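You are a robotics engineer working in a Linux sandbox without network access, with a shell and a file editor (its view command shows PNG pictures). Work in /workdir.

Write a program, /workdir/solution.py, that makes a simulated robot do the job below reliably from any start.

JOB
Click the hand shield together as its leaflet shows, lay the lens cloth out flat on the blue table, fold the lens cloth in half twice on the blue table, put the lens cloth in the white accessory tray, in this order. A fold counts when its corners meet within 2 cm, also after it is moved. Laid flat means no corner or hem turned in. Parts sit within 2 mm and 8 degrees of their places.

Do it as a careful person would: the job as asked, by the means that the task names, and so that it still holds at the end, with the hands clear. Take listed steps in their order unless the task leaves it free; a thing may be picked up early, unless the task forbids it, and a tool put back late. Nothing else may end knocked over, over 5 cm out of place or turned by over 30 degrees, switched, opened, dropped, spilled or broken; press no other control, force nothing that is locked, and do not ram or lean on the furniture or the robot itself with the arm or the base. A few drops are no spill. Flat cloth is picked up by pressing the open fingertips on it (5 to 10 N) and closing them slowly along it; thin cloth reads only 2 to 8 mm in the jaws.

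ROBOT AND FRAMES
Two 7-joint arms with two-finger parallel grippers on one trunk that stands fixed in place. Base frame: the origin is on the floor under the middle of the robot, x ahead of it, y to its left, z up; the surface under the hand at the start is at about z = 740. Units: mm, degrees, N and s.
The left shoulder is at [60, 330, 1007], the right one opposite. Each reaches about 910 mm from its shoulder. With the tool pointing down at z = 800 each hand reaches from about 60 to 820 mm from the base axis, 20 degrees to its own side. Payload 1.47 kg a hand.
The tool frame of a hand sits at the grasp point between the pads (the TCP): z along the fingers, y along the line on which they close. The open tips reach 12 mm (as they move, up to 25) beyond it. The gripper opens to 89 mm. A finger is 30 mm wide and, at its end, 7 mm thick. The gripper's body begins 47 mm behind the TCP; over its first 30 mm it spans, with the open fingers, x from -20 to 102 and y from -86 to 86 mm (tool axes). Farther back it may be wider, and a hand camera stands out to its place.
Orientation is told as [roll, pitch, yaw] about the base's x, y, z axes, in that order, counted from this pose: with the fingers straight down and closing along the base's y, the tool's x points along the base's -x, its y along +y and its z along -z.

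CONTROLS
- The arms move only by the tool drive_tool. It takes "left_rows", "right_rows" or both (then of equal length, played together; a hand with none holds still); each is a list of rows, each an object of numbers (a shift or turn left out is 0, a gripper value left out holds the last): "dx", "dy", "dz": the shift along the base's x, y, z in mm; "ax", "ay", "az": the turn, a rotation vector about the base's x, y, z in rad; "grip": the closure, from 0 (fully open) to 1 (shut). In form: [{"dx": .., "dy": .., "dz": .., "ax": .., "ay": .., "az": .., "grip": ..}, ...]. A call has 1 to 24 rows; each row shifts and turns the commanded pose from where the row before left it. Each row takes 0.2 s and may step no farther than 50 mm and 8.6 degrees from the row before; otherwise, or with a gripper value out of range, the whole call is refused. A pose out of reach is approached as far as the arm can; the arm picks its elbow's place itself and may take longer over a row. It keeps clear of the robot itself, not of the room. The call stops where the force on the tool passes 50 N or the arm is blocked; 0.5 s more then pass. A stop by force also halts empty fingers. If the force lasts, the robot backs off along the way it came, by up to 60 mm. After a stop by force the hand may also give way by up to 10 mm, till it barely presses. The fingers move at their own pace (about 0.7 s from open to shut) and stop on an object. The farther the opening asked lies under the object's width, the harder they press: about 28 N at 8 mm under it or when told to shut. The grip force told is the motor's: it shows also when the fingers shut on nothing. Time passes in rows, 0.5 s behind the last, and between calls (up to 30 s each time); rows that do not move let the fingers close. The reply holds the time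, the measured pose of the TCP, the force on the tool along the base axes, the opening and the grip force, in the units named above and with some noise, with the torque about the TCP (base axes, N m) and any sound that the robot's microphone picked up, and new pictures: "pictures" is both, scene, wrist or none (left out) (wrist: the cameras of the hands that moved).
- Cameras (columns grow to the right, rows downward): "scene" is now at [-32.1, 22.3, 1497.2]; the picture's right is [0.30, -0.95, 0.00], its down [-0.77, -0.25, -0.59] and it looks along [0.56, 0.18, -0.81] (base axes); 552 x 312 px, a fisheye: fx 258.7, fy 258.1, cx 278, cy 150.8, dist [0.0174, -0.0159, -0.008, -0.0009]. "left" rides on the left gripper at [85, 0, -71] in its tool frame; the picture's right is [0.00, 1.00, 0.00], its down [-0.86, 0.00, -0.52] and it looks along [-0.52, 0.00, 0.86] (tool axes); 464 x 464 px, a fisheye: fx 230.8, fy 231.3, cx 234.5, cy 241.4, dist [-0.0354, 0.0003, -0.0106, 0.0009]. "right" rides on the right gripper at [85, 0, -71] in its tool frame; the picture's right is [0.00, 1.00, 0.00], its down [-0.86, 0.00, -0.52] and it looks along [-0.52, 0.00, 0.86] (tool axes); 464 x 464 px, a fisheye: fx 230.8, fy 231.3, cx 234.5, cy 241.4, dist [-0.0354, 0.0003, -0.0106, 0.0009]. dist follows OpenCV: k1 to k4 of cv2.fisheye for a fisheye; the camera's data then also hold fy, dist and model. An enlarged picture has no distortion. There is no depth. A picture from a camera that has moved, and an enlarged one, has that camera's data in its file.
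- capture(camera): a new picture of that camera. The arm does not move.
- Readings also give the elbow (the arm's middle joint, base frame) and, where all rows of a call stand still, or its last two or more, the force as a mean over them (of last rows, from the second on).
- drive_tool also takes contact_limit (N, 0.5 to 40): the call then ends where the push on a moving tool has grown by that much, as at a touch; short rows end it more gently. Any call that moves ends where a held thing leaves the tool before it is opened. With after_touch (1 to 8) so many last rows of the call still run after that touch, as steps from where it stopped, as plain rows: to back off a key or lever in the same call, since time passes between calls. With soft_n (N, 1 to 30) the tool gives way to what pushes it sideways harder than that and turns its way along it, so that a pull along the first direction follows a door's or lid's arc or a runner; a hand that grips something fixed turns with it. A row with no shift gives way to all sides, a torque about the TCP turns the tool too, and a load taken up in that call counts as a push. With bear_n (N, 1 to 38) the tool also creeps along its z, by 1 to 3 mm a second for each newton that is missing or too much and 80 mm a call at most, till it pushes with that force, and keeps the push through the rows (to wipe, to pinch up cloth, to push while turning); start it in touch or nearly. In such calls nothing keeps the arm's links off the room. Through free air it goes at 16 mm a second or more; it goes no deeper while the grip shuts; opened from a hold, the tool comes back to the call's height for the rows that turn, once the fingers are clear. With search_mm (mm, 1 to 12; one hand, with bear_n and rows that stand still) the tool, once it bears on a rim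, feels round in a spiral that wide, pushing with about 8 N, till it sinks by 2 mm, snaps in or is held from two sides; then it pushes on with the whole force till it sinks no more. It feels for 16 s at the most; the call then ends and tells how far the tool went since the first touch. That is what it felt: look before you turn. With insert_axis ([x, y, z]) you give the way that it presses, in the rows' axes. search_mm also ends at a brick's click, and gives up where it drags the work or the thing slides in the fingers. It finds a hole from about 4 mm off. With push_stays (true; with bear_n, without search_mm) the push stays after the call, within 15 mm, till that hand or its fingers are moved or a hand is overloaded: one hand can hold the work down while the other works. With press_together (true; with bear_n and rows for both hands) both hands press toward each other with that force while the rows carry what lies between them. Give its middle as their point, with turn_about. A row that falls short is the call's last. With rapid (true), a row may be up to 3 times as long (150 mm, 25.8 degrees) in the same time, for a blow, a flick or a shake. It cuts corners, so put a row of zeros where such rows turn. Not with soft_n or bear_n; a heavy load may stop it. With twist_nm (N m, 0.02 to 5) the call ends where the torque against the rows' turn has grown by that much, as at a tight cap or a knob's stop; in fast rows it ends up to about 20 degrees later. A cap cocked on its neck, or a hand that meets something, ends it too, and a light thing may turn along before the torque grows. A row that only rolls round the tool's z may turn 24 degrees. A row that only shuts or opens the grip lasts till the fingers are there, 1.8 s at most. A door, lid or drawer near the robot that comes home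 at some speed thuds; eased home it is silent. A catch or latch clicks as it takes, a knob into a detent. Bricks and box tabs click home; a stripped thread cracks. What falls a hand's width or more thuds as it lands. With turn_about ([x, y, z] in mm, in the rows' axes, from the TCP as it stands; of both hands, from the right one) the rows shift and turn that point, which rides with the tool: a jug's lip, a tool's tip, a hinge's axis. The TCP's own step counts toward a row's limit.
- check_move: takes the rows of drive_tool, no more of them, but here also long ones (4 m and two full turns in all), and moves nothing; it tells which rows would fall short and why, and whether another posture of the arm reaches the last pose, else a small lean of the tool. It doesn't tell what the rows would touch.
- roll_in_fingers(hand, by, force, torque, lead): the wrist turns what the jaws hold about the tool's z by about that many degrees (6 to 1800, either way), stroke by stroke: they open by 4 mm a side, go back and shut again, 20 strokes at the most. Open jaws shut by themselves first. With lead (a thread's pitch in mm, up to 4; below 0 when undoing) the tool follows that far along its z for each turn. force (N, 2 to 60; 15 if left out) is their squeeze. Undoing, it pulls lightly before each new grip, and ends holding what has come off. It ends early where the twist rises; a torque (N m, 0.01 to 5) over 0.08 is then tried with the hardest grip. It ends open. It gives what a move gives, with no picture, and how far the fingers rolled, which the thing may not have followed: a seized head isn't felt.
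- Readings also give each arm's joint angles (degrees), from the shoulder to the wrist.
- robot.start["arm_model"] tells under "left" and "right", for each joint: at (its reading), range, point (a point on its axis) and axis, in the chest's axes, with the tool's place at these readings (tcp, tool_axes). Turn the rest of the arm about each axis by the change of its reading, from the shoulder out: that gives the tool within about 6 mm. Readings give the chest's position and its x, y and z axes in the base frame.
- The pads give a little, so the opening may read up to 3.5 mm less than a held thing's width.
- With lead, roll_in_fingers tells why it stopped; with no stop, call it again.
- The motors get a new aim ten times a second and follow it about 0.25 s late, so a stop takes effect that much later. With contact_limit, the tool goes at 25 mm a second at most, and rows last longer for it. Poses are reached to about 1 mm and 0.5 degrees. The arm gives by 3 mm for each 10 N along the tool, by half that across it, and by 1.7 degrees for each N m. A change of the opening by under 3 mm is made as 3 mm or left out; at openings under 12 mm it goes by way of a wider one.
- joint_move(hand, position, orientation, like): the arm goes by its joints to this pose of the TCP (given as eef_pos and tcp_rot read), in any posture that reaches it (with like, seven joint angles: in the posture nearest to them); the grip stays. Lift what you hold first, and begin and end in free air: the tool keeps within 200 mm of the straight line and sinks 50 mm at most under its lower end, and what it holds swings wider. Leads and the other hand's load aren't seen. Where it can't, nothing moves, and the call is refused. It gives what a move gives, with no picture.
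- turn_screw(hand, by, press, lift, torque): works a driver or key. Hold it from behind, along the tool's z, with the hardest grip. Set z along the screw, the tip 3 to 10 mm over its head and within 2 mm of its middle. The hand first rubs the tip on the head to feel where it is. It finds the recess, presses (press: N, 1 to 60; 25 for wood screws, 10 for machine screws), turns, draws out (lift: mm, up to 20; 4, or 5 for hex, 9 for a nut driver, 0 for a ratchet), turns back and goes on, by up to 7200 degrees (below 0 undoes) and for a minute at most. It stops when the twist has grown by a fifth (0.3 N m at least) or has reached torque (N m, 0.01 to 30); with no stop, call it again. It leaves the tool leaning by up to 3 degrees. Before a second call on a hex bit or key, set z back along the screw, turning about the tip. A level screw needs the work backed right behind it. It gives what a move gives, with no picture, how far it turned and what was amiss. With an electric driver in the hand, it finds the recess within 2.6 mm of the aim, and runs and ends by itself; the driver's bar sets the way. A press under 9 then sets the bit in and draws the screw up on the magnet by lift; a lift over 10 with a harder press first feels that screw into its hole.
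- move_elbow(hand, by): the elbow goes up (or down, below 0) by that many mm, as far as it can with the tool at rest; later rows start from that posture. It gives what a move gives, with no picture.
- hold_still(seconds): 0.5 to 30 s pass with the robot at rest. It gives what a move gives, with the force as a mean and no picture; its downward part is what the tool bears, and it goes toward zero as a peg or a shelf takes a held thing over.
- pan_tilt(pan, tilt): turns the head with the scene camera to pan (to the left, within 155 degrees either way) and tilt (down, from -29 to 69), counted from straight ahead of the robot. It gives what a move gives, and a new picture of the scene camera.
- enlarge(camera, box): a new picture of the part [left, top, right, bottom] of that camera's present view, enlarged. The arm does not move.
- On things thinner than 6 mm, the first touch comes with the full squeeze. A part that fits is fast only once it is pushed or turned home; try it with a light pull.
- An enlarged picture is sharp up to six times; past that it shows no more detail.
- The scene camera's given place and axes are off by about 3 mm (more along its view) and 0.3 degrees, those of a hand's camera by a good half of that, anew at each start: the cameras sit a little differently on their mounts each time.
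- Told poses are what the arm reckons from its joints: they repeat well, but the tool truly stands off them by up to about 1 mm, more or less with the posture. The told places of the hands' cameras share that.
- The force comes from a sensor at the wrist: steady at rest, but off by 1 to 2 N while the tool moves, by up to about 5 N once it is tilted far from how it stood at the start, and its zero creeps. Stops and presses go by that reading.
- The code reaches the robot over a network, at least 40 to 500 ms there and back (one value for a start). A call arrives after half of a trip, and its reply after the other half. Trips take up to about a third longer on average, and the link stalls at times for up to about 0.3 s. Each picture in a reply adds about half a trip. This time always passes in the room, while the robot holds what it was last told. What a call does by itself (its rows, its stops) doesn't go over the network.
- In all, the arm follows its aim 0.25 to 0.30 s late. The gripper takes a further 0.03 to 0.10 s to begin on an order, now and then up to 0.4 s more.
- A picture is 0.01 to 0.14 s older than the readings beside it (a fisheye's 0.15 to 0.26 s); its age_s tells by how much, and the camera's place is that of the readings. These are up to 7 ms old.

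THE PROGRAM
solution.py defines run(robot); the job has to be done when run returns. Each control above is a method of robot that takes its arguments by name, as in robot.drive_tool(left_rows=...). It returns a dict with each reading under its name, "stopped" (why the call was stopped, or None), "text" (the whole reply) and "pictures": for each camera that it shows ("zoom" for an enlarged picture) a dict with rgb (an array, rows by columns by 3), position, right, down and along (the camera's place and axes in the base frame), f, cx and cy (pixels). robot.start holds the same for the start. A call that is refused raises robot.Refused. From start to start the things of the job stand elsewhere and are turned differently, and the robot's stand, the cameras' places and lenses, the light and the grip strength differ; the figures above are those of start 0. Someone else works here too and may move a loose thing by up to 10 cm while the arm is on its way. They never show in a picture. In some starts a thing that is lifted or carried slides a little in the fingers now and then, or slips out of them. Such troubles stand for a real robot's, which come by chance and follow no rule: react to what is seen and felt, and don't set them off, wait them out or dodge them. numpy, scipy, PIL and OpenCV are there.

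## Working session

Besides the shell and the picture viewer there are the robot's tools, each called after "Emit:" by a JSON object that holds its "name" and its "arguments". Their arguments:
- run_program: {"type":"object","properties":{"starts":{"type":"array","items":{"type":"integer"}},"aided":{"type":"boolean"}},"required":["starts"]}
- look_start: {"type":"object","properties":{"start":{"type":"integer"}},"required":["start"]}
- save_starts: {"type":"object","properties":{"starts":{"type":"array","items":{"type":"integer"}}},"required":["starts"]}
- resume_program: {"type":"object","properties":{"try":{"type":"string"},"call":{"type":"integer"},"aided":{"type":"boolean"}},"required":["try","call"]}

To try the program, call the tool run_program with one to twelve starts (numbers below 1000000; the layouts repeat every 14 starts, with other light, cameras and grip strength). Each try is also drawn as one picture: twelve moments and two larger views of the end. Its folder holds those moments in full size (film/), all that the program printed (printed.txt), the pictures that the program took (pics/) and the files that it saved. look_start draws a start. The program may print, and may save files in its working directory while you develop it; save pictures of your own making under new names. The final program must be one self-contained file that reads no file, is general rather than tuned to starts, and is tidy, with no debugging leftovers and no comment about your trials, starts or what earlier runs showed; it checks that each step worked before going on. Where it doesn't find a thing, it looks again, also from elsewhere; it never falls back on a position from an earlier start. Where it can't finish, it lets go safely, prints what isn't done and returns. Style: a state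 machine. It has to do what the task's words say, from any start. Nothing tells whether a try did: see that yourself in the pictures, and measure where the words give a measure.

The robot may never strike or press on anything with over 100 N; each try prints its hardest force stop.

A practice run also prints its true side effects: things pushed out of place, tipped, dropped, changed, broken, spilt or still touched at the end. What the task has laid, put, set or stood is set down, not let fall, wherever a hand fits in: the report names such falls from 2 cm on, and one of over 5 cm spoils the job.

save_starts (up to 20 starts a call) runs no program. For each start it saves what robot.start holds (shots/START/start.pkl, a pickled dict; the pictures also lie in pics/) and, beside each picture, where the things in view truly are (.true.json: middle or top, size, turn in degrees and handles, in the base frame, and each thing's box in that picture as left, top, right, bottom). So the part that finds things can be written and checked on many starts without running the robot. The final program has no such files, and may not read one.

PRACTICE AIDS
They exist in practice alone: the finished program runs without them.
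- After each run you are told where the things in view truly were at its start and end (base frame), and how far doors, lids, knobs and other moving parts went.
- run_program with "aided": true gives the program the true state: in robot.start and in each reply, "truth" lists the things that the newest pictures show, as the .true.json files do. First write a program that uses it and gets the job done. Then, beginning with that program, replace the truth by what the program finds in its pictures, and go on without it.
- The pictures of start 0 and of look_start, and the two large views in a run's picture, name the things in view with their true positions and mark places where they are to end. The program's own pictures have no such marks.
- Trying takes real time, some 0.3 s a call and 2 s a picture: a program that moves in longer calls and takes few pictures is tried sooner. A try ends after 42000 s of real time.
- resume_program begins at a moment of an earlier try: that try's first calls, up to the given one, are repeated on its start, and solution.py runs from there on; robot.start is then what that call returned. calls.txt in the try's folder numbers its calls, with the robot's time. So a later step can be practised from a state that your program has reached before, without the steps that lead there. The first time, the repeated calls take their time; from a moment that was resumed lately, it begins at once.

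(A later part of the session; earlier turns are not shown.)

```bash
cd /workdir; cat dev/dbg.py dev/e21.py dev/e20.py dev/mk.sh; cat runs/036_start2/log.txt | grep -v '^t[0-9]'; ls runs/036_start2 runs/036_start2/pics; cat runs/033_start2/log.txt | grep -v '^t[0-9]'; sed -n '/def fold_once/,/let_go(self/p' runs/033_start2/solution.py
```

```text
# ---- development only
import os, pickle
def log(*a):
    with open('log.txt', 'a') as f: print(*a, file=f)
def keep(name, obj):
    pickle.dump(obj, open(name + '.pkl', 'wb'))
def truth(o, name):
    for t in o.get('truth') or []:
        if t['name'] == name: return t
_note = Rig.note
def _n(self, r):
    _note(self, r)
    s = 't%.1f' % r.get('t', -1)
    for a in self.arms:
        k = np.r_[a.position * 8, a.opening, a.axes.ravel() * 50, a.force]
        if np.abs(getattr(a, '_k', 1e9) - k).max() > 1.5:
            a._k = k
            s += f" {a.name[0]} {a.reading('eef_pos')} {a.reading('tcp_rot')} F{a.reading('wrist_force')} T{a.reading('torque')} w{a.opening}/{a.reading('grasp_force')} J{[int(j) for j in a.reading('joint angles')]}".replace(', ', ',')
    known = ('t:', 'left_', 'right_', 'chest', 'head', 'pictures', 'left joints', 'right joints', 'stops so')
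    extra = [l for l in r.get('text', '').split('\n') if not l.startswith(known)]
    log(s, str(r.get('stopped') or '')[:70], ' | '.join(l[:200] for l in extra if l != r.get('stopped')))
    return r
Rig.note = _n
SEEN = {'n': 0, 'truth': None}
def _cap(self, camera):
    r = self.robot.capture(camera=camera); SEEN['truth'] = r.get('truth'); return r['pictures'][camera]
def _enl(self, camera, box):
    r = self.robot.enlarge(camera=camera, box=box); SEEN['truth'] = r.get('truth'); return r['pictures']['zoom']
Rig.capture, Rig.enlarge = _cap, _enl
_look = Arm.look
def _l(self, points=None):
    import inspect
    pic = _look(self, points); SEEN['n'] += 1
    names = [f.function for f in inspect.stack()[1:3]]; tag = '%03d_%s' % (SEEN['n'], names[1] if names[0] in ('look_down', 'see', 'look_over') else names[0])
    keep('p_' + tag, (pic, self.position, self.axes, self.opening, SEEN['truth']))
    log('  pic', tag, *[f"{t['name'].split()[1]}{t['centre']}y{t['yaw']}t{t['tilt']}".replace('.0', '').replace(', ', ',') for t in SEEN['truth'] or [] if any(k in t['name'] for k in ('glass', 'shield'))] if LOG_PARTS else [cloth_line(SEEN['truth'])])
    return pic
Arm.look = _l
LOG_PARTS = True
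_fit = Model.fit
def _f(self, pic, pose, free=(0, 1, 5), reaches=(8, 4, 2, 1.5), front=np.inf):
    import inspect
    p, s = _fit(self, pic, pose, free, reaches, front)
    if inspect.stack()[1].function != 'locate':
        d = pose.inverse() @ p; log('    fit', self.name, np.round(p.origin, 1), 'yaw %.1f' % p.yaw, 'moved', np.round(d.origin, 2), np.round(np.degrees(rotvec(d.axes)), 1), 'share %.2f' % s)
    return p, s
Model.fit = _f
_loc = Model.locate
def _lc(self, pic, *guess):
    p, s = _loc(self, pic, *guess); log('    locate', self.name, np.round(p(self.size * UP / 2), 1), 'yaw %.1f tilt %.1f share %.2f' % (p.yaw, p.tilt, s)); return p, s
Model.locate = _lc
def cloth_line(T):
    t = next((t for t in T or [] if t['name'] == 'lens cloth'), None)
    if not t: return ''
    k = np.array(t['own_corners']); k = (k - np.r_[SEEN.get('o', (0, 0)), 740]).round().astype(int)
    D = lambda i, j: length(k[i] - k[j])
    return 'cloth %s top %d open %.2f pairs %d %d | %d %d all %d' % (str(k.tolist()).replace(', ', ','), t['top_z'] - 740, t['lies_open'], D(0, 1), D(2, 3), D(1, 2), D(3, 0), max(D(i, j) for i in range(4) for j in range(i)))
def ct(rig, tag):
    log('  ct', tag, cloth_line(rig.last.get('truth')))
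def peek(rig, tag, xy, h=150):
    pic = SEEN.get('scene') or rig.capture('scene'); SEEN['scene'] = pic
    rig.enlarge('scene', box_round(pic, np.r_[square(xy, 180, TABLE), square(xy, 160, TABLE + h)])); log('  peek', tag, cloth_line(SEEN['truth']))
LOG_PARTS = False
def resumed(robot, k):
    base = pickle.load(open(f'/workdir/shots/{k}/start.pkl', 'rb')) if 'arm_model' not in robot.start else {}
    robot.start = {**base, **robot.start}
    if 'left_eef_pos' not in robot.start or base: robot.start.update(robot.drive_tool(left_rows=[{}]))
    return Rig(robot)
def run(robot):
    rig = resumed(robot, 2); L, R = rig.arms
    zone = Zone((320, 322.5)); SEEN['o'] = zone.origin
    L.drive(L.rows(opening=88.8) + STILL); calibrate(L); R.lens = rig.capture('right'); log('eye', L.eye - CAMERA_IN_TOOL)
    cloth, tray = Cloth(rig, zone), Tray(rig, zone)
    def report():
        s = cloth.survey(); c = s.rectangle(); log('rect', np.round(c - zone.origin).tolist(), np.round(s.misfit(c), 1))
    report(); cloth.fold_once(); report(); cloth.fold_again(); report()
    see(L, cloth.shape.rectangle()[1], 40)
LOG_PARTS = False
def resumed(robot, k):
    base = pickle.load(open(f'/workdir/shots/{k}/start.pkl', 'rb')) if 'arm_model' not in robot.start else {}
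    robot.start = {**base, **robot.start}
    if 'left_eef_pos' not in robot.start or base: robot.start.update(robot.drive_tool(left_rows=[{}]))
    return Rig(robot)
def run(robot):
    rig = resumed(robot, 2); L, R = rig.arms
    zone = Zone((320, 322.5)); SEEN['o'] = zone.origin
    L.drive(L.rows(opening=88.8) + STILL); calibrate(L); R.lens = rig.capture('right'); log('eye', L.eye - CAMERA_IN_TOOL)
    cloth, tray = Cloth(rig, zone), Tray(rig, zone)
    def report():
        s = cloth.survey(); c = s.rectangle(); log('rect', np.round(c - zone.origin).tolist(), np.round(s.misfit(c), 1))
    report(); cloth.fold_once(); report(); cloth.fold_again(); report()
    tray.find(); tray.slide_to(tray.aside); tray.find()
    cloth.draw_into(tray.pose); tray.find(); see(L, tray.pose.origin[:2], 79)
#!/bin/bash
cd /workdir/dev; cat core.py vis.py dbg.py "$@" > ../solution.py; python3 -m py_compile ../solution.py; date
eye [ 0.35667094  1.17336104 -3.15709933]
  pic 001_survey cloth [[291,334,6],[0,312,1],[21,18,1],[313,38,1]] top 7 open 1.00 pairs 291 292 | 294 296 all 415
rect [[18.0, 15.0], [-5.0, 309.0], [291.0, 332.0], [314.0, 38.0]] [5.6 1.5 2.9]
  peek hang1 cloth [[282,224,58],[273,228,54],[-6,162,57],[0,164,57]] top 182 open 0.13 pairs 10 6 | 286 288 all 294
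  ct laid1 cloth [[285,156,1],[264,184,1],[11,90,0],[4,76,1]] top 30 open 0.39 pairs 35 15 | 269 292 all 292
  pic 002_survey cloth [[284,156,1],[263,184,2],[8,90,1],[2,80,2]] top 32 open 0.43 pairs 35 11 | 271 292 all 292
rect [[-11.0, 11.0], [-22.0, 147.0], [280.0, 171.0], [291.0, 34.0]] [40.4 27.  19. ]
  pic 003_bare_lower_hem cloth [[284,156,1],[263,184,2],[8,90,1],[2,80,2]] top 32 open 0.43 pairs 35 11 | 271 292 all 292
runs/036_start2:
calls.txt
film
film.png
log.txt
p_001_survey.pkl
p_002_survey.pkl
p_003_bare_lower_hem.pkl
pics
printed.txt
solution.py

runs/036_start2/pics:
136_left.json
136_left.png
138_left.json
138_left.png
139_zoom.json
139_zoom.png
140_zoom.json
140_zoom.png
141_right.json
141_right.png
143_left.json
143_left.png
152_scene.json
152_scene.png
153_zoom.json
153_zoom.png
159_left.json
159_left.png
162_zoom.json
162_zoom.png
eye [ 0.35222552  1.17456406 -3.17416455]
  pic 001_survey cloth [[291,334,6],[0,312,1],[21,18,1],[313,38,1]] top 7 open 1.00 pairs 291 292 | 294 296 all 415
rect [[18.0, 15.0], [-5.0, 309.0], [291.0, 332.0], [314.0, 38.0]] [4.7 1.6 3.1]
  peek hang1 cloth [[292,238,36],[283,244,37],[3,168,35],[10,166,26]] top 180 open 0.12 pairs 10 11 | 290 291 all 297
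  ct laid1 cloth [[287,188,1],[274,194,3],[-12,134,1],[20,102,1]] top 27 open 0.47 pairs 14 45 | 292 280 all 303
  pic 002_survey cloth [[286,188,1],[273,192,4],[-11,136,0],[21,102,1]] top 17 open 0.49 pairs 13 46 | 289 278 all 301
rect [[2.0, 2.0], [-20.0, 149.0], [280.0, 195.0], [303.0, 47.0]] [11.  10.1  6.9]
  pic 003_bare_lower_hem cloth [[286,188,1],[273,192,4],[-11,136,0],[21,102,1]] top 17 open 0.49 pairs 13 46 | 289 278 all 301
  pic 004_bare_lower_hem cloth [[282,186,1],[269,188,5],[-10,126,2],[23,98,1]] top 17 open 0.51 pairs 13 43 | 285 273 all 298
drag 20 hem moved -6.948636647366843 bare 6.051363352633157
  pic 005_fold_again cloth [[282,186,1],[268,188,5],[-10,126,2],[23,98,1]] top 17 open 0.51 pairs 14 43 | 284 273 all 298
GRIP 3.1 2.0
  pic 006_fold_again cloth [[263,184,1],[248,186,3],[7,134,6],[39,102,1]] top 29 open 0.44 pairs 15 45 | 246 238 all 260
  pic 007_fold_again cloth [[263,184,1],[248,186,3],[7,134,6],[39,102,1]] top 29 open 0.44 pairs 15 45 | 246 238 all 260
  peek hang2 cloth [[-16,170,24],[-15,172,40],[-34,160,32],[-18,160,25]] top 178 open 0.08 pairs 16 17 | 23 10 all 23
  peek laid2 cloth [[48,162,1],[64,170,1],[52,156,5],[46,158,1]] top 31 open 0.23 pairs 17 7 | 18 4 all 21
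  pic 008_survey cloth [[49,162,2],[65,168,1],[52,156,5],[47,158,1]] top 25 open 0.24 pairs 17 6 | 18 4 all 20
rect [[48.0, 13.0], [47.0, 167.0], [198.0, 168.0], [198.0, 13.0]] [12.   2.7  5.1]
  pic 009_find cloth [[49,162,2],[65,168,1],[52,156,5],[47,158,1]] top 25 open 0.24 pairs 17 6 | 18 4 all 20
    fit white tray [499.3 824.3 740. ] yaw 0.1 moved [ 0.31 -3.23  0.  ] [0.  0.  0.1] share 0.99
  pic 010_find cloth [[49,162,2],[65,168,1],[52,156,5],[47,158,1]] top 25 open 0.24 pairs 17 6 | 18 4 all 20
    fit white tray [449.5 834.4 740. ] yaw 0.2 moved [-0.52 -2.12  0.  ] [0.  0.  0.2] share 0.88
GRIP 2.8
  pic 011_draw_into cloth [[58,156,1],[75,162,1],[67,150,4],[57,152,1]] top 34 open 0.22 pairs 18 10 | 14 4 all 20
  peek drag cloth [[177,62,1],[172,78,1],[183,70,5],[181,60,2]] top 50 open 0.22 pairs 16 10 | 14 4 all 20
  peek drag cloth [[279,138,1],[263,146,1],[276,148,5],[282,138,2]] top 50 open 0.22 pairs 17 12 | 13 3 all 20
  peek drag cloth [[214,456,7],[200,446,5],[199,456,9],[214,460,8]] top 43 open 0.22 pairs 17 15 | 10 4 all 20
  pic 012_find cloth [[217,454,9],[204,444,5],[202,452,9],[218,458,10]] top 32 open 0.25 pairs 16 17 | 9 4 all 20
    fit white tray [450.  834.7 740. ] yaw 0.2 moved [-0.03 -1.82  0.  ] [0.  0.  0.2] share 1.00
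  pic 013_run cloth [[217,454,9],[204,444,5],[202,452,9],[218,458,10]] top 32 open 0.25 pairs 16 17 | 9 4 all 20
    def fold_once(self):
        """Lift the cloth by both ends of its middle line, turn it, and lay the two halves down on each other."""
        right, left = self.right, self.left
        corners = self.shape.rectangle()
        a, b = (corners[0] + corners[3]) / 2, (corners[1] + corners[2]) / 2
        line = unit(b - a)
        places = {right: footing(right, a + 8 * line, bearing(line) + 180, 40), left: footing(left, b - 8 * line, bearing(line) + 180, -12)}
        follow({arm: [shifted(place, dz=110)] for arm, place in places.items()})
        if pinch(places, 42):
            raise Trouble("the fingers have not caught the cloth")
        held = stance_of(right), stance_of(left)
        span, start = length(held[1][:2] - held[0][:2]) - 1, held[0][:2] - self.zone.origin
        v = min(215, 520 - self.zone.origin[1])
        self.both([[shifted(place, dz=150) for place in held]]
                  + [self.crease(start + s * ([10, v] - start), bearing(line) * (1 - s) + 12 * s, span, 165, (25 + 25 * s, 12 * s))
                     for s in (0.2, 0.4, 0.6, 0.8, 1)], 150)
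        self.check_hold(self.rig.arms)
        peek(self.rig, 'hang1', self.zone(150, 200))
        self.both([self.crease((10, v), 12, span, 130, (50, 12)), self.crease((14, v - 55), 10, span, 106, (43, 18)),
                   self.crease((21, 66), 8, span, 30, (34, 26)), self.crease((24, 30), 7, span, 13, (32, 28))], 100)
        ct(self.rig, 'laid1')
        let_go(self.rig.arms)
```

```bash
cd /workdir; cat dev/cl3.py dev/e9.py dev/shape.py
```

```text
def azimuth(arm, p): return bearing(np.asarray(p[:2]) - arm.model.shoulder[:2])

def stance(tip, yaw, lean=0.0, toward=0.0):
    return np.r_[tip, yaw, lean * heading(toward)]

def wrist_distance(arm, tip, along):
    d = np.asarray(tip) - 272 * along - arm.model.shoulder
    return length(d - 76 * unit(d - along * (d @ along)))

def pose_at(arm, s):
    out, best = heading(azimuth(arm, s)), None
    for extra in range(70):
        lean = s[4:] + extra * out
        axes = tool(s[3], length(lean), bearing(lean))
        d = wrist_distance(arm, s[:3], axes[:, 2])
        if best is None or d < best[0] - 0.3: best = d, axes
        if d <= 622: break
    return s[:3] - TIP * best[1][:, 2], best[1]

def stance_of(arm, near=180.0):
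    z = arm.aim_axes[:, 2]
    lean, toward = math.degrees(math.acos(min(1, -z[2]))), bearing(z)
    x = turn(at(heading(toward - 90), 0), -lean) @ arm.aim_axes[:, 0]
    return stance(arm.aim + TIP * z, near + wrap(bearing(x) + 180 - near), lean, toward)

def tip_of(arm): return arm.aim + TIP * arm.aim_axes[:, 2]

def path_rows(paths, speed=220.0, opening=None):
    plan = {a: [] for a in paths}
    last = {a: stance_of(a, p[0][3]) for a, p in paths.items()}
    for k in range(len(next(iter(paths.values())))):
        steps = {a: p[k] - last[a] for a, p in paths.items()}
        n = max(max(math.ceil(length(d[:3]) / (0.2 * speed)), math.ceil(length(d[3:]) / 7.8), 1) for d in steps.values())
        for s in np.arange(1, n + 1) / n:
            poses = {a: pose_at(a, last[a] + s * d) for a, d in steps.items()}
            c = max(max(math.ceil(length(P - a.aim) / 49.5), math.ceil(length(rotvec(R @ a.aim_axes.T)) / 0.148), 1) for a, (P, R) in poses.items())
            for a, (P, R) in poses.items(): plan[a] += a.rows(P, R, opening, count=c)
        last = {a: p[k] for a, p in paths.items()}
    return plan

def follow(rig, paths, speed=220.0, opening=None, **options):
    return rig.drive(path_rows(paths, speed, opening), **options)

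def shifted(s, dx=0.0, dy=0.0, dz=0.0):
    return s + [dx, dy, dz, 0, 0, 0]

def backed(s, by):
    return shifted(s, *(-by * tool(0, length(s[4:]), bearing(s[4:]))[:, 2]))

def go(arm, s, opening=None):
    P, R = pose_at(arm, s)
    if arm.passable(P, R): arm.move(P, R, opening)
    else:
        arm.travel(P + 20 * UP, R); arm.move(P, R, opening)

def look_down(rig, arm, xy, h=350, half=215, tag='', yaw=180):
    az = azimuth(arm, xy)
    if arm.name == 'right': yaw = 180 + az
    for lean in (6, 12, 20, 28, 36):
        R = tool(yaw, lean, yaw - 180)
        P = at(xy, TABLE + h) - R @ CAMERA_IN_TOOL + at(heading(yaw - 180) * h * math.tan(math.radians(8 - lean)) * 0.7, 0)
        if wrist_distance(arm, P + TIP * R[:, 2], R[:, 2]) <= 622: break
    if length(P - arm.aim) > 1: arm.travel(P, R)
    return see(rig, arm, xy, half, tag)

def see(rig, arm, xy, half, tag=''):
    arm.drive([{}])
    pic = rig.close_up(arm, square(xy, half, TABLE)) if half < 80 else rig.capture(arm.name); t = ct(rig.seen, tag)
    OPT['n'] = OPT.get('n', 0) + 1
    keep('over_%02d_%s' % (OPT['n'], tag), (pic, t, xy, half))
    return Shape(Plan(pic, xy, half + 10, TABLE + 2, 1.0 if half > 100 else 0.5))

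def peek(rig, tag, xy=None, h=150):
    pic = rig.capture('scene') if 'scene' not in rig.lenses else rig.lenses['scene']
    rig.lenses['scene'] = pic
    rig.enlarge('scene', box_round(pic, np.r_[square(xy, 180, TABLE), square(xy, 160, TABLE + h)])); ct(rig.seen, tag)

def footing(arm, contact, yaw, lean):
    """The stance in which the low edge of the fingertips stands on the contact."""
    while lean < 48 and wrist_distance(arm, at(contact, TABLE + 8) + at(13 * heading(yaw - 180), 0), tool(yaw, lean, yaw - 180)[:, 2]) > 621: lean += 1
    return stance(at(contact, TABLE) + 14 * np.sign(lean) * tool(yaw, lean, yaw - 180)[:, 0], yaw, lean, yaw - 180)

def pinch(rig, stances, opening, force=7, lift=12):
    follow(rig, {a: [backed(s, 6) + [0, 0, 24, 0, 0, 0], backed(s, 6)] for a, s in stances.items()}, opening=opening)
    rig.drive({a: [{}, {}] for a in stances}, bear_n=force)
    rig.drive({a: [{'grip': 1.0}, {}] for a in stances}, bear_n=force)
    rig.drive({a: [{'grip': 1.0, 'dz': 3.0}] + [{'dz': lift / 2}] * 2 for a in stances})
    for a, s in stances.items():
        a.sync(); log('GRIP', a.name, np.round(s), opening, '->', a.opening, a.reading('grasp_force'))

def unpinch(rig, stances, opening):
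    follow(rig, {a: [shifted(s, dz=3)] for a, s in stances.items()}, speed=80)
    rig.drive({a: [{}, {'grip': grip_for(opening)}, {}] for a in stances}, bear_n=3)
    rig.drive({a: a.rows(a.aim + 35 * UP) for a in stances})

def let_go(rig, arms, opening=26, back=70):
    rig.drive({a: a.rows(opening=opening) + [{}] + a.rows(a.aim - 30 * a.aim_axes[:, 2], speed=80) + a.rows(a.aim + (back - 30) * UP) for a in arms})

def move_tray(rig, centre, yaw, to, to_yaw):
    L = rig.left
    g = lambda c, a: np.asarray(c[:2]) - 107.5 * heading(a)
    L.travel(at(g(centre, yaw), 880), tool(yaw + 90))
    L.drive(L.rows(at(g(centre, yaw), 778), opening=34) + L.rows(opening=0))
    L.drive(L.rows(at(g(to, to_yaw), 778), tool(to_yaw + 90), speed=120) + L.rows(opening=34) + L.rows(at(g(to, to_yaw), 860)))

def span(rig):
    return length(tip_of(rig.left) - tip_of(rig.right))

class Cloth:
    def __init__(self, rig, x0, y0):
        self.rig, self.o = rig, np.array([x0, y0])
        self.L, self.R = rig.left, rig.right
        self.az = azimuth(self.R, self.o + [60, 60])

    def p(self, x, y, z=None):
        return self.o + [x, y] if z is None else at(self.o + [x, y], TABLE + z)

    def survey(self, tag):
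        return look_down(self.rig, self.L, self.p(170, 195), tag=tag)

    def holding(self):
        if min(self.L.opening, self.R.opening) < 0.5: raise Trouble('slipped')

    def follow(self, paths, speed=220.0, opening=None):
        r = follow(self.rig, paths, speed, opening)
        if r['stopped']: raise Trouble(r['stopped'])

    def park_right(self):
        s = stance_of(self.R, 220)
        if s[1] < self.o[1] - 200 and s[2] > TABLE + 200: return
        self.follow({self.R: [shifted(s, dy=-25, dz=max(0, TABLE + 115 - s[2])), stance(self.p(10, -150, 150), s[3], 15, 90), stance(self.p(10, -230, 250), 225)]})

    def take(self, stances, opening):
        self.follow({a: [shifted(s, dz=110)] for a, s in stances.items()})
        for attempt in range(3):
            pinch(self.rig, stances, opening + 6 * attempt)
            stances = {a: s for a, s in stances.items() if a.opening < 1.2}
            if not stances: return
        raise Trouble('pinch')

    def clear_of_board(self, plan, yaw, opening):
        return (plan.y > self.o[1] + 12 + (opening / 2 + 8) * abs(heading(yaw + 90)[1])) & (plan.x > self.o[0] + 4 + (opening / 2 + 8) * abs(heading(yaw + 90)[0]))

    def take_corners(self, goals, tag, opening=40):
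        """goals: arm -> (tip, inward, yaw, lean)"""
        rig = self.rig
        for attempt in range(3):
            self.follow({a: [shifted(footing(a, tip + 25 * inward, yaw, lean), dz=95)] for a, (tip, inward, yaw, lean) in goals.items()}, opening=opening)
            stances = {}
            for a, (tip, inward, yaw, lean) in goals.items():
                shape = see(rig, a, tip + 15 * inward, 60, tag + a.name[0])
                tip = shape.extreme(-inward, tip, 40); inward = shape.inward(tip)
                g = shape.foothold(tip, opening, yaw, np.sign(lean), allowed=self.clear_of_board(shape.plan, yaw, opening))
                if g is None: raise Trouble('no foothold')
                log('corner', a.name, np.round(tip), 'angle', round(shape.angle(tip, 35)), 'inset', np.round(g - tip))
                stances[a] = footing(a, g, yaw, lean); goals[a] = tip, inward, yaw, lean
            pinch(rig, stances, opening)
            goals = {a: g for a, g in goals.items() if a.opening < 1.2}
            if not goals: return
            opening += 5
        raise Trouble('pinch')

    def kite(self, shape, way):
        rig, L, R = self.rig, self.L, self.R
        tip = shape.extreme(heading(way))
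        for regrip in range(2):
            g = shape.foothold(tip, 42, 180, allowed=self.clear_of_board(shape.plan, 180, 42))
            if g is None: raise Trouble('no foothold')
            self.take({L: footing(L, g, 180, 8)}, 42)
            side = 135 if OPT['along'] == 0 else 95
            self.follow({L: [stance(q, 180) for q in (at(g, TABLE + 200), self.p(0, 90, 400), self.p(-70, 70, 380), self.p(-60, 70, 140), self.p(0, 70, 60), self.p(235, side, 60))]})
            self.follow({R: [stance(self.p(-10, -100, 150), 180 + self.az, 35, self.az), stance(self.p(0, 15, 115), 180 + self.az, 35, self.az)]})
            for step in range(6):
                if L.opening < .5: raise Trouble('slipped')
                shape = see(rig, R, self.p(80, 95), 120, 'tail')
                tip = shape.outline[np.argmax(np.linalg.norm(shape.outline - tip_of(L)[:2], axis=1))]
                if shape.outline[:, 0].min() > self.o[0] + 14: break
                self.follow({L: [shifted(stance_of(L), 25, 38 if OPT['along'] == 0 else 14, 42)]}, speed=120)
            log('tail', tip, round(length(tip - tip_of(L)[:2])))
            if length(at(tip, TABLE) - tip_of(L)) > 215: break
            let_go(rig, [L], 45); self.park_right(); shape = self.survey('short'); tip = shape.extreme(heading(-170))
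        else: raise Trouble('short kite')
        self.take_corners({R: (tip, shape.inward(tip), 180 + self.az if OPT['along'] == 0 else 270, 25)}, 'A')

    def pair(self, x, y, z, d, lean=35, left_lean=0):
        return stance(self.p(x, y, z), 180 + self.az, lean, self.az), stance(self.p(x, y + d, z), self.left_yaw, left_lean, -90)

    def both(self, pairs, speed=220.0):
        self.follow({self.R: [p[0] for p in pairs], self.L: [p[1] for p in pairs]}, speed)

    def spread(self, taut):
        rig, L, R = self.rig, self.L, self.R
        d = np.clip(span(rig) - 5, 175, 260)
        self.left_yaw = 180
        self.both([(shifted(stance_of(R, 240), dz=50), shifted(stance_of(L), dz=50)), self.pair(20, 55, 290, d, 42), self.pair(-48, 55, 280, d, 45)])
        self.holding()
        if taut and d < 250:
            r = L.move(L.aim + [0, 255 - d, 0], speed=60, contact_limit=2.0)
            log('stretched', round(d), round(span(rig)), bool(r['stopped'])); d = span(rig) - (8 if r['stopped'] else 0)
        self.both([self.pair(-48, 50, 100, d, 42), self.pair(0, 45, 58, d, 30), self.pair(290, 40, 50, d, 25)], 170)
        self.holding()

    def second_corner(self, shape):
        L, R = self.L, self.R
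        tip = shape.extreme(heading(-165)); inward = shape.inward(tip)
        log('D', tip, round(length(tip - tip_of(R)[:2])))
        if length(tip - tip_of(R)[:2]) < 195: raise Trouble('corner too near')
        self.take_corners({L: (tip, inward, 180 + np.clip(wrap(bearing(inward)), -60, 45), OPT['dlean'])}, 'D')

    def near_hem(self, shape):
        b, c = shape.extreme(heading(-135)), shape.extreme(heading(135))
        log('hem', b, c, round(length(c - b)), 'bow', round(shape.bow(b, c)), 'angles', round(shape.angle(b, 30)), round(shape.angle(c, 30)), 'area', round(shape.area / CLOTH ** 2, 2))
        if shape.area < 0.55 * CLOTH ** 2 or shape.bow(b, c) > 30 or abs(wrap(bearing(c - b) - 90)) > 30: return None
        return b, c, 272 < length(c - b) < 315 and max(shape.angle(b, 30), shape.angle(c, 30)) < 115

    def drag(self, xy, by, opening=0, force=3):
        L = self.L
        self.follow({L: [stance(at(xy, TABLE + 45), 180), stance(at(xy, TABLE + 6 - (12 if opening else 0)), 180)]} if L.opening < opening + 5 and L.opening > opening - 5 else
                    {L: [stance(at(xy, TABLE + 70), 180), stance(at(xy, TABLE + 45), 180), stance(at(xy, TABLE + 6 - (12 if opening else 0)), 180)]}, opening=opening)
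        L.drive([{}, {}] + L.rows(L.aim + at(by, 0), speed=90), bear_n=force)
        L.move(L.aim + 40 * UP)

    def lay_back(self, shape, b, c):
        rig, L, R = self.rig, self.L, self.R
        self.left_yaw = 135
        self.take_corners({R: (b, shape.inward(b), 180 + self.az, 20), L: (c, shape.inward(c), 135, OPT['dlean'])}, 'lay')
        d = span(rig) + 2
        self.both([(shifted(stance_of(R, 240), dz=30), shifted(stance_of(L), dz=30)), self.pair(150, 62, 220, d, 25), self.pair(235, 62, 300, d, 25), self.pair(265, 62, 285, d, 25)])
        self.holding()
        self.both([self.pair(245, 62, 255, d, 25), self.pair(60, 62, 60, d, 30), self.pair(0, 62, 28, d, 33), self.pair(-48, 62, 14, d, 38)], 150)
        peek(rig, 'laid0', self.p(100, 180), 60)
        rig.drive({h: h.rows(opening=45) + [{}] + h.rows(h.aim + [-8, 0, 90]) for h in (L, R)})
        self.park_right()

    def slide_on(self, shape):
        c = shape.corners(); left, right = c[2], c[3]
        goal_r, goal_l = self.p(312, max(32, min(right[1] - self.o[1], 45))), None
        goal_l = goal_r + [0, min(length(left - right), 292)]
        dl, dr = goal_l - left, goal_r - right
        log('slide', dl, dr)
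        if OPT['slide'] == 0:
            self.drag((left + right) / 2 - [25, 0], (dl + dr) / 2 - [8, 0], 88)
            shape = self.survey('slid'); c = shape.corners()
            for k, goal, inset in ((3, goal_r, [-22, 20]), (2, goal_l, [-22, -20])):
                if length(goal - c[k]) > 8: self.drag(c[k] + inset, goal - c[k])
        else:
            self.drag(left + [-22, -20], 0.4 * dl)
            self.drag(right + [-22, 20], 0.75 * dr)
            shape = self.survey('slid'); c = shape.corners()
            self.drag(c[2] + [-22, -20], goal_l - c[2])
            self.drag(c[3] + [-22, 20], goal_r - c[3])

    def measure(self, shape, tag):
        c = shape.corners()
        sides = [length(c[i] - c[i - 1]) for i in range(4)]; bows = [shape.bow(c[i], c[i - 1]) for i in range(4)]; angles = [shape.angle(p, 30) for p in c]
        log(tag, 'area', round(shape.area / CLOTH ** 2, 3), 'corners', np.round(c).astype(int).tolist(), 'sides', np.round(sides), 'bows', np.round(bows), 'angles', np.round(angles))
        return c, sides, bows, angles

    def flat(self, shape):
        c, sides, bows, angles = self.measure(shape, 'flat?')
        return shape.area > 0.92 * CLOTH ** 2 and min(sides) > 272 and max(bows) < 16 and max(angles) < 112

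    def fold_one(self, c):
        rig, L, R = self.rig, self.L, self.R
        a, b = (c[0] + c[3]) / 2, (c[1] + c[2]) / 2
        w = unit(b - a); yaw = bearing(w) + 180
        self.take({R: footing(R, a + 6 * w, yaw, 15), L: footing(L, b - 6 * w, yaw, -12)}, OPT['open1'])
        sr, sl = stance_of(R, 270), stance_of(L, 270)
        half = length(sl[:2] - sr[:2]) / 2 + 1
        start = 188 if self.o[1] > 250 else 205
        middle, goal = (sl[:2] + sr[:2]) / 2, self.p(34 + half, start)
        def both(centre, way, z, lean, right):
            return stance(at(centre - half * heading(way), TABLE + z), way + 180, right, 90), stance(at(centre + half * heading(way), TABLE + z), way + 180, lean, 90)
        way = bearing(w)
        self.both([(shifted(sr, dz=150), shifted(sl, dz=150))] + [both(middle + s * (goal - middle), way * (1 - s), 165, 10 * s, 25 + 17 * s) for s in (.2, .4, .6, .8, 1)], 150)
        self.holding()
        self.both([both(goal, 0, 140, 10, 42), both(goal - [0, 25], 0, 118, 12, 40), both(goal - [0, 138], 0, 13, 22, 26)], 100)
        let_go(rig, (L, R))

    def fold_two(self, c):
        rig, L, R = self.rig, self.L, self.R
        a, b = (c[0] + c[3]) / 2, (c[1] + c[2]) / 2
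        w = unit(b - a); yaw = bearing(w) + 180
        self.follow({L: [shifted(footing(L, b - 5 * w, yaw, -OPT['lean2']), dz=100)]})
        shape = see(rig, L, b, 45, 'E')
        o = shape.outline - b; o = o[(np.abs(o @ [w[1], -w[0]]) < 30) & (o @ w > -25)]
        log('E hem', np.round(np.percentile(o @ w, [5, 50, 95]), 1)); b = b + w * np.median(o @ w)
        edge = footing(L, b - OPT['inset'] * w, yaw, -OPT['lean2'])
        for attempt in range(3):
            pinch(rig, {L: edge}, OPT['open2'])
            keep('lift%d' % OPT['n'], (rig.enlarge('left', [150, 190, 320, 360]), b, w)); ct(rig.seen, 'E lifted'); OPT['n'] += 1
            if L.opening > 2.6: break
            if L.opening > 1.2: unpinch(rig, {L: shifted(edge, *(-10 * w))}, OPT['open2'] + 6)
        else: raise Trouble('one layer only')
        self.take({R: footing(R, a + 6 * w, yaw, 33)}, OPT['open2'])
        sr, sl = stance_of(R, 270), stance_of(L, 270)
        side = np.array([w[1], -w[0]])
        def both(along, z):
            return [np.r_[at(s[:2] + along * side, TABLE + z), s[3:]] for s in (sr, sl)]
        self.both([both(0, 165), both(50, 160)], 130)
        self.holding(); peek(rig, 'hang2', a + 70 * w)
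        self.both([both(50, 140), both(25, 118), both(-90, 16)], 100)
        rig.drive({h: h.rows(opening=26) + [{}] + h.rows(h.aim - at(40 * side, 0), speed=80) + h.rows(h.aim + 70 * UP) for h in (L, R)})

    def carry(self, c, goal, slant):
        rig, L = self.rig, self.L
        if OPT['carry'] < 2:
            w = unit(c[2] - c[0]); contact, lean, opening, hang, half = c[0] + 34 * w, (-12, -28)[OPT['carry']], 40, 188, 102 - 20
            way = heading(slant + 135)
        else:
            m = (c[0] + c[1]) / 2; w = unit((c[2] + c[3]) / 2 - m); contact, lean, opening, hang, half = m + 6 * w, 15, 40, 150, 72 - 20
            way = heading(slant + 90)
        self.take({L: footing(L, contact, bearing(w) + 180, lean)}, opening)
        floor = TABLE + 4; yaw = bearing(way) + 180; s = stance_of(L, 200); start = goal + (hang + 12 - half) * way * (1 if OPT['carry'] < 2 else 0.72)
        self.follow({L: [stance(at(contact + 60 * w, TABLE + hang + 50), s[3], -25, s[3] - 180), stance(at(start, TABLE + hang + 55), yaw, -25, yaw - 180)]}, speed=130)
        peek(rig, 'carried', goal, 220)
        self.follow({L: [stance(at(start, floor + hang), yaw, -25, yaw - 180), stance(at(goal - half * way, floor + 16), yaw, min(lean, -8) if lean < 0 else lean, yaw - 180)]}, speed=100)
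        unpinch(rig, {L: shifted(footing(L, goal - (half + 14 * np.sign(lean)) * way, yaw, lean), dz=5)}, opening + 6)
        L.move(L.aim + 60 * UP)
def flatten(C):
    rig, L, R = C.rig, C.L, C.R
    C.park_right(); shape = C.survey('heap'); kites = 0; dragged = False
    for attempt in range(9):
        if rig.last['t'] > OPT['until']: return None
        try:
            hem = C.near_hem(shape)
            if hem and hem[2]:
                C.lay_back(shape, *hem[:2]); C.slide_on(C.survey('hung'))
                shape = C.survey('flat'); dragged = False
                if C.flat(shape): return shape
                continue
            if hem and not dragged and 190 < length(hem[1] - hem[0]) < 285:
                way = unit(hem[1] - hem[0]); dragged = True
                C.drag(hem[1] + 30 * shape.inward(hem[1]), way * min(C.o[1] + 385 - hem[1][1], 2 * (292 - length(hem[1] - hem[0])) + 25))
                shape = C.survey('dragged'); continue
            dragged = False; kites += 1
            C.kite(shape, (180, -90)[kites % 2]); C.spread(False)
            let_go(rig, [L], 45); C.second_corner(C.survey('spread1')); C.spread(True)
        except Trouble as e:
            log('TROUBLE', e)
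        let_go(rig, [L, R], 45); C.park_right(); shape = C.survey('spread2')

def run(robot):
    rig = Rig(robot); k = which(robot); L, R = rig.left, rig.right
    OPT.update(along=k % 2, slide=k // 2 % 2, dlean=(12, -12)[k // 4 % 2], carry=k % 3, open1=44, open2=44, inset=(5, 8)[k // 3 % 2], lean2=18, until=330)
    log(OPT)
    rig.capture('scene'); T = rig.seen
    B = truth(T, 'short kitting board')['centre']; x0, y0 = B[0] - 200, B[1] + 192.5
    t = truth(T, 'white accessory tray') or truth(robot.start, 'white accessory tray'); home = np.array((t.get('top') or t['centre'])[:2]); slant = wrap(t['yaw'], 90)
    C = Cloth(rig, x0, y0); C.park_right()
    move_tray(rig, home, slant, [home[0], y0 + 512], 0)
    shape = flatten(C)
    if not shape: return
    C.fold_one(shape.corners()); C.park_right()
    C.fold_two(C.measure(C.survey('fold1'), 'fold1?')[0]); C.park_right()
    c = C.measure(C.survey('fold2'), 'fold2?')[0]
    t = truth(rig.seen, 'white accessory tray')
    move_tray(rig, np.array((t.get('top') or t['centre'])[:2]), wrap(t['yaw'], 90), home, slant)
    C.carry(c, home, slant)
    look_down(rig, L, home, 260, 130, 'tray')
TABLE = 740.0
TIP = 25.0
CLOTH = 293.0
PINCH = 32.0
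OPT = {}

def yellow(rgb):
    c = cv2.GaussianBlur(rgb, (3, 3), 0).astype(float)
    r, g, b = c[..., 0], c[..., 1], c[..., 2]
    return (g - b > 0.16 * g + 4) & (g > 0.7 * r) & (r > 0.95 * g) & ((g - b > 0.36 * g) | (r > 245))

def largest(mask):
    labels, count = ndimage.label(mask)
    return labels == 1 + np.argmax(ndimage.sum(mask, labels, range(1, count + 1))) if count else mask

class Shape:
    """The cloth's outline in a plan."""
    def __init__(self, plan, zone=True):
        self.plan = plan
        c = cv2.GaussianBlur(plan.rgb, (3, 3), 0).astype(float)
        sure = largest(ndimage.binary_opening(yellow(plan.rgb) & plan.seen & zone, iterations=2))
        pale = (c[..., 0] - c[..., 2] > 4) & (c[..., 1] > 0.7 * c[..., 0]) & plan.seen & zone
        self.mask = ndimage.binary_fill_holes(ndimage.binary_dilation(sure, iterations=int(6 / plan.step), mask=pale | sure))
        self.area = self.mask.sum() * plan.step ** 2
        if self.area < 200: raise Trouble("no cloth in view")
        self.outline = plan.place(max(cv2.findContours(self.mask.astype(np.uint8), cv2.RETR_EXTERNAL, cv2.CHAIN_APPROX_NONE)[0], key=len)[:, 0])
        self.middle = np.array([plan.x[self.mask].mean(), plan.y[self.mask].mean()])

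    def extreme(self, way, near=None, radius=1e9):
        o = self.outline
        if near is not None:
            d = np.linalg.norm(o - near, axis=1)
            o = o[d <= max(radius, d.min() + 10)]
        return o[np.argmax(o @ way)]

    def inward(self, tip, radius=45):
        m = self.mask & (np.hypot(self.plan.x - tip[0], self.plan.y - tip[1]) < radius)
        return unit([self.plan.x[m].mean() - tip[0], self.plan.y[m].mean() - tip[1]])

    def angle(self, tip, radius=45):
        m = self.mask & (np.hypot(self.plan.x - tip[0], self.plan.y - tip[1]) < radius)
        return 360 * m.sum() * self.plan.step ** 2 / (math.pi * radius ** 2)

    def foothold(self, target, opening, yaw, side=1, cover=0.92, allowed=True):
        """The place nearest to the target at which the low edges of both fingertips stand on the cloth."""
        plan = self.plan
        n = int((opening / 2 + 16) / plan.step); i, j = np.mgrid[-n:n + 1, -n:n + 1] * plan.step
        a, c = heading(yaw - 180) * side, heading(yaw + 90)
        u, v = i * a[0] + j * a[1], i * c[0] + j * c[1]
        ok = self.mask & allowed
        for s in (-1, 1):
            k = ((u >= -2) & (u <= 6) & (s * v >= opening / 2 - 2) & (s * v <= opening / 2 + 7)).astype(np.float32)
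            ok &= cv2.filter2D(self.mask.astype(np.float32), -1, k / k.sum(), borderType=cv2.BORDER_CONSTANT) >= cover
        d = np.where(ok, np.hypot(plan.x - target[0], plan.y - target[1]), 1e9)
        q = np.unravel_index(np.argmin(d), d.shape)
        return np.array([plan.x[q], plan.y[q]]) if ok.any() else None

    def corners(self):
        """Near right, near left, far left, far right."""
        slant = wrap(cv2.minAreaRect(self.outline.astype(np.float32))[2], 90)
        return [self.extreme(heading(slant + a)) for a in (-135, 135, 45, -45)]

    def bow(self, a, b):
        """How far the outline strays from the line between two of its points."""
        i, j = sorted(np.argmin(np.linalg.norm(self.outline - p, axis=1)) for p in (a, b))
        part = min(self.outline[i:j + 1], np.r_[self.outline[j:], self.outline[:i + 1]], key=len)
        way = unit(b - a)
        return float(np.abs((part - a) @ [way[1], -way[0]]).max())
```

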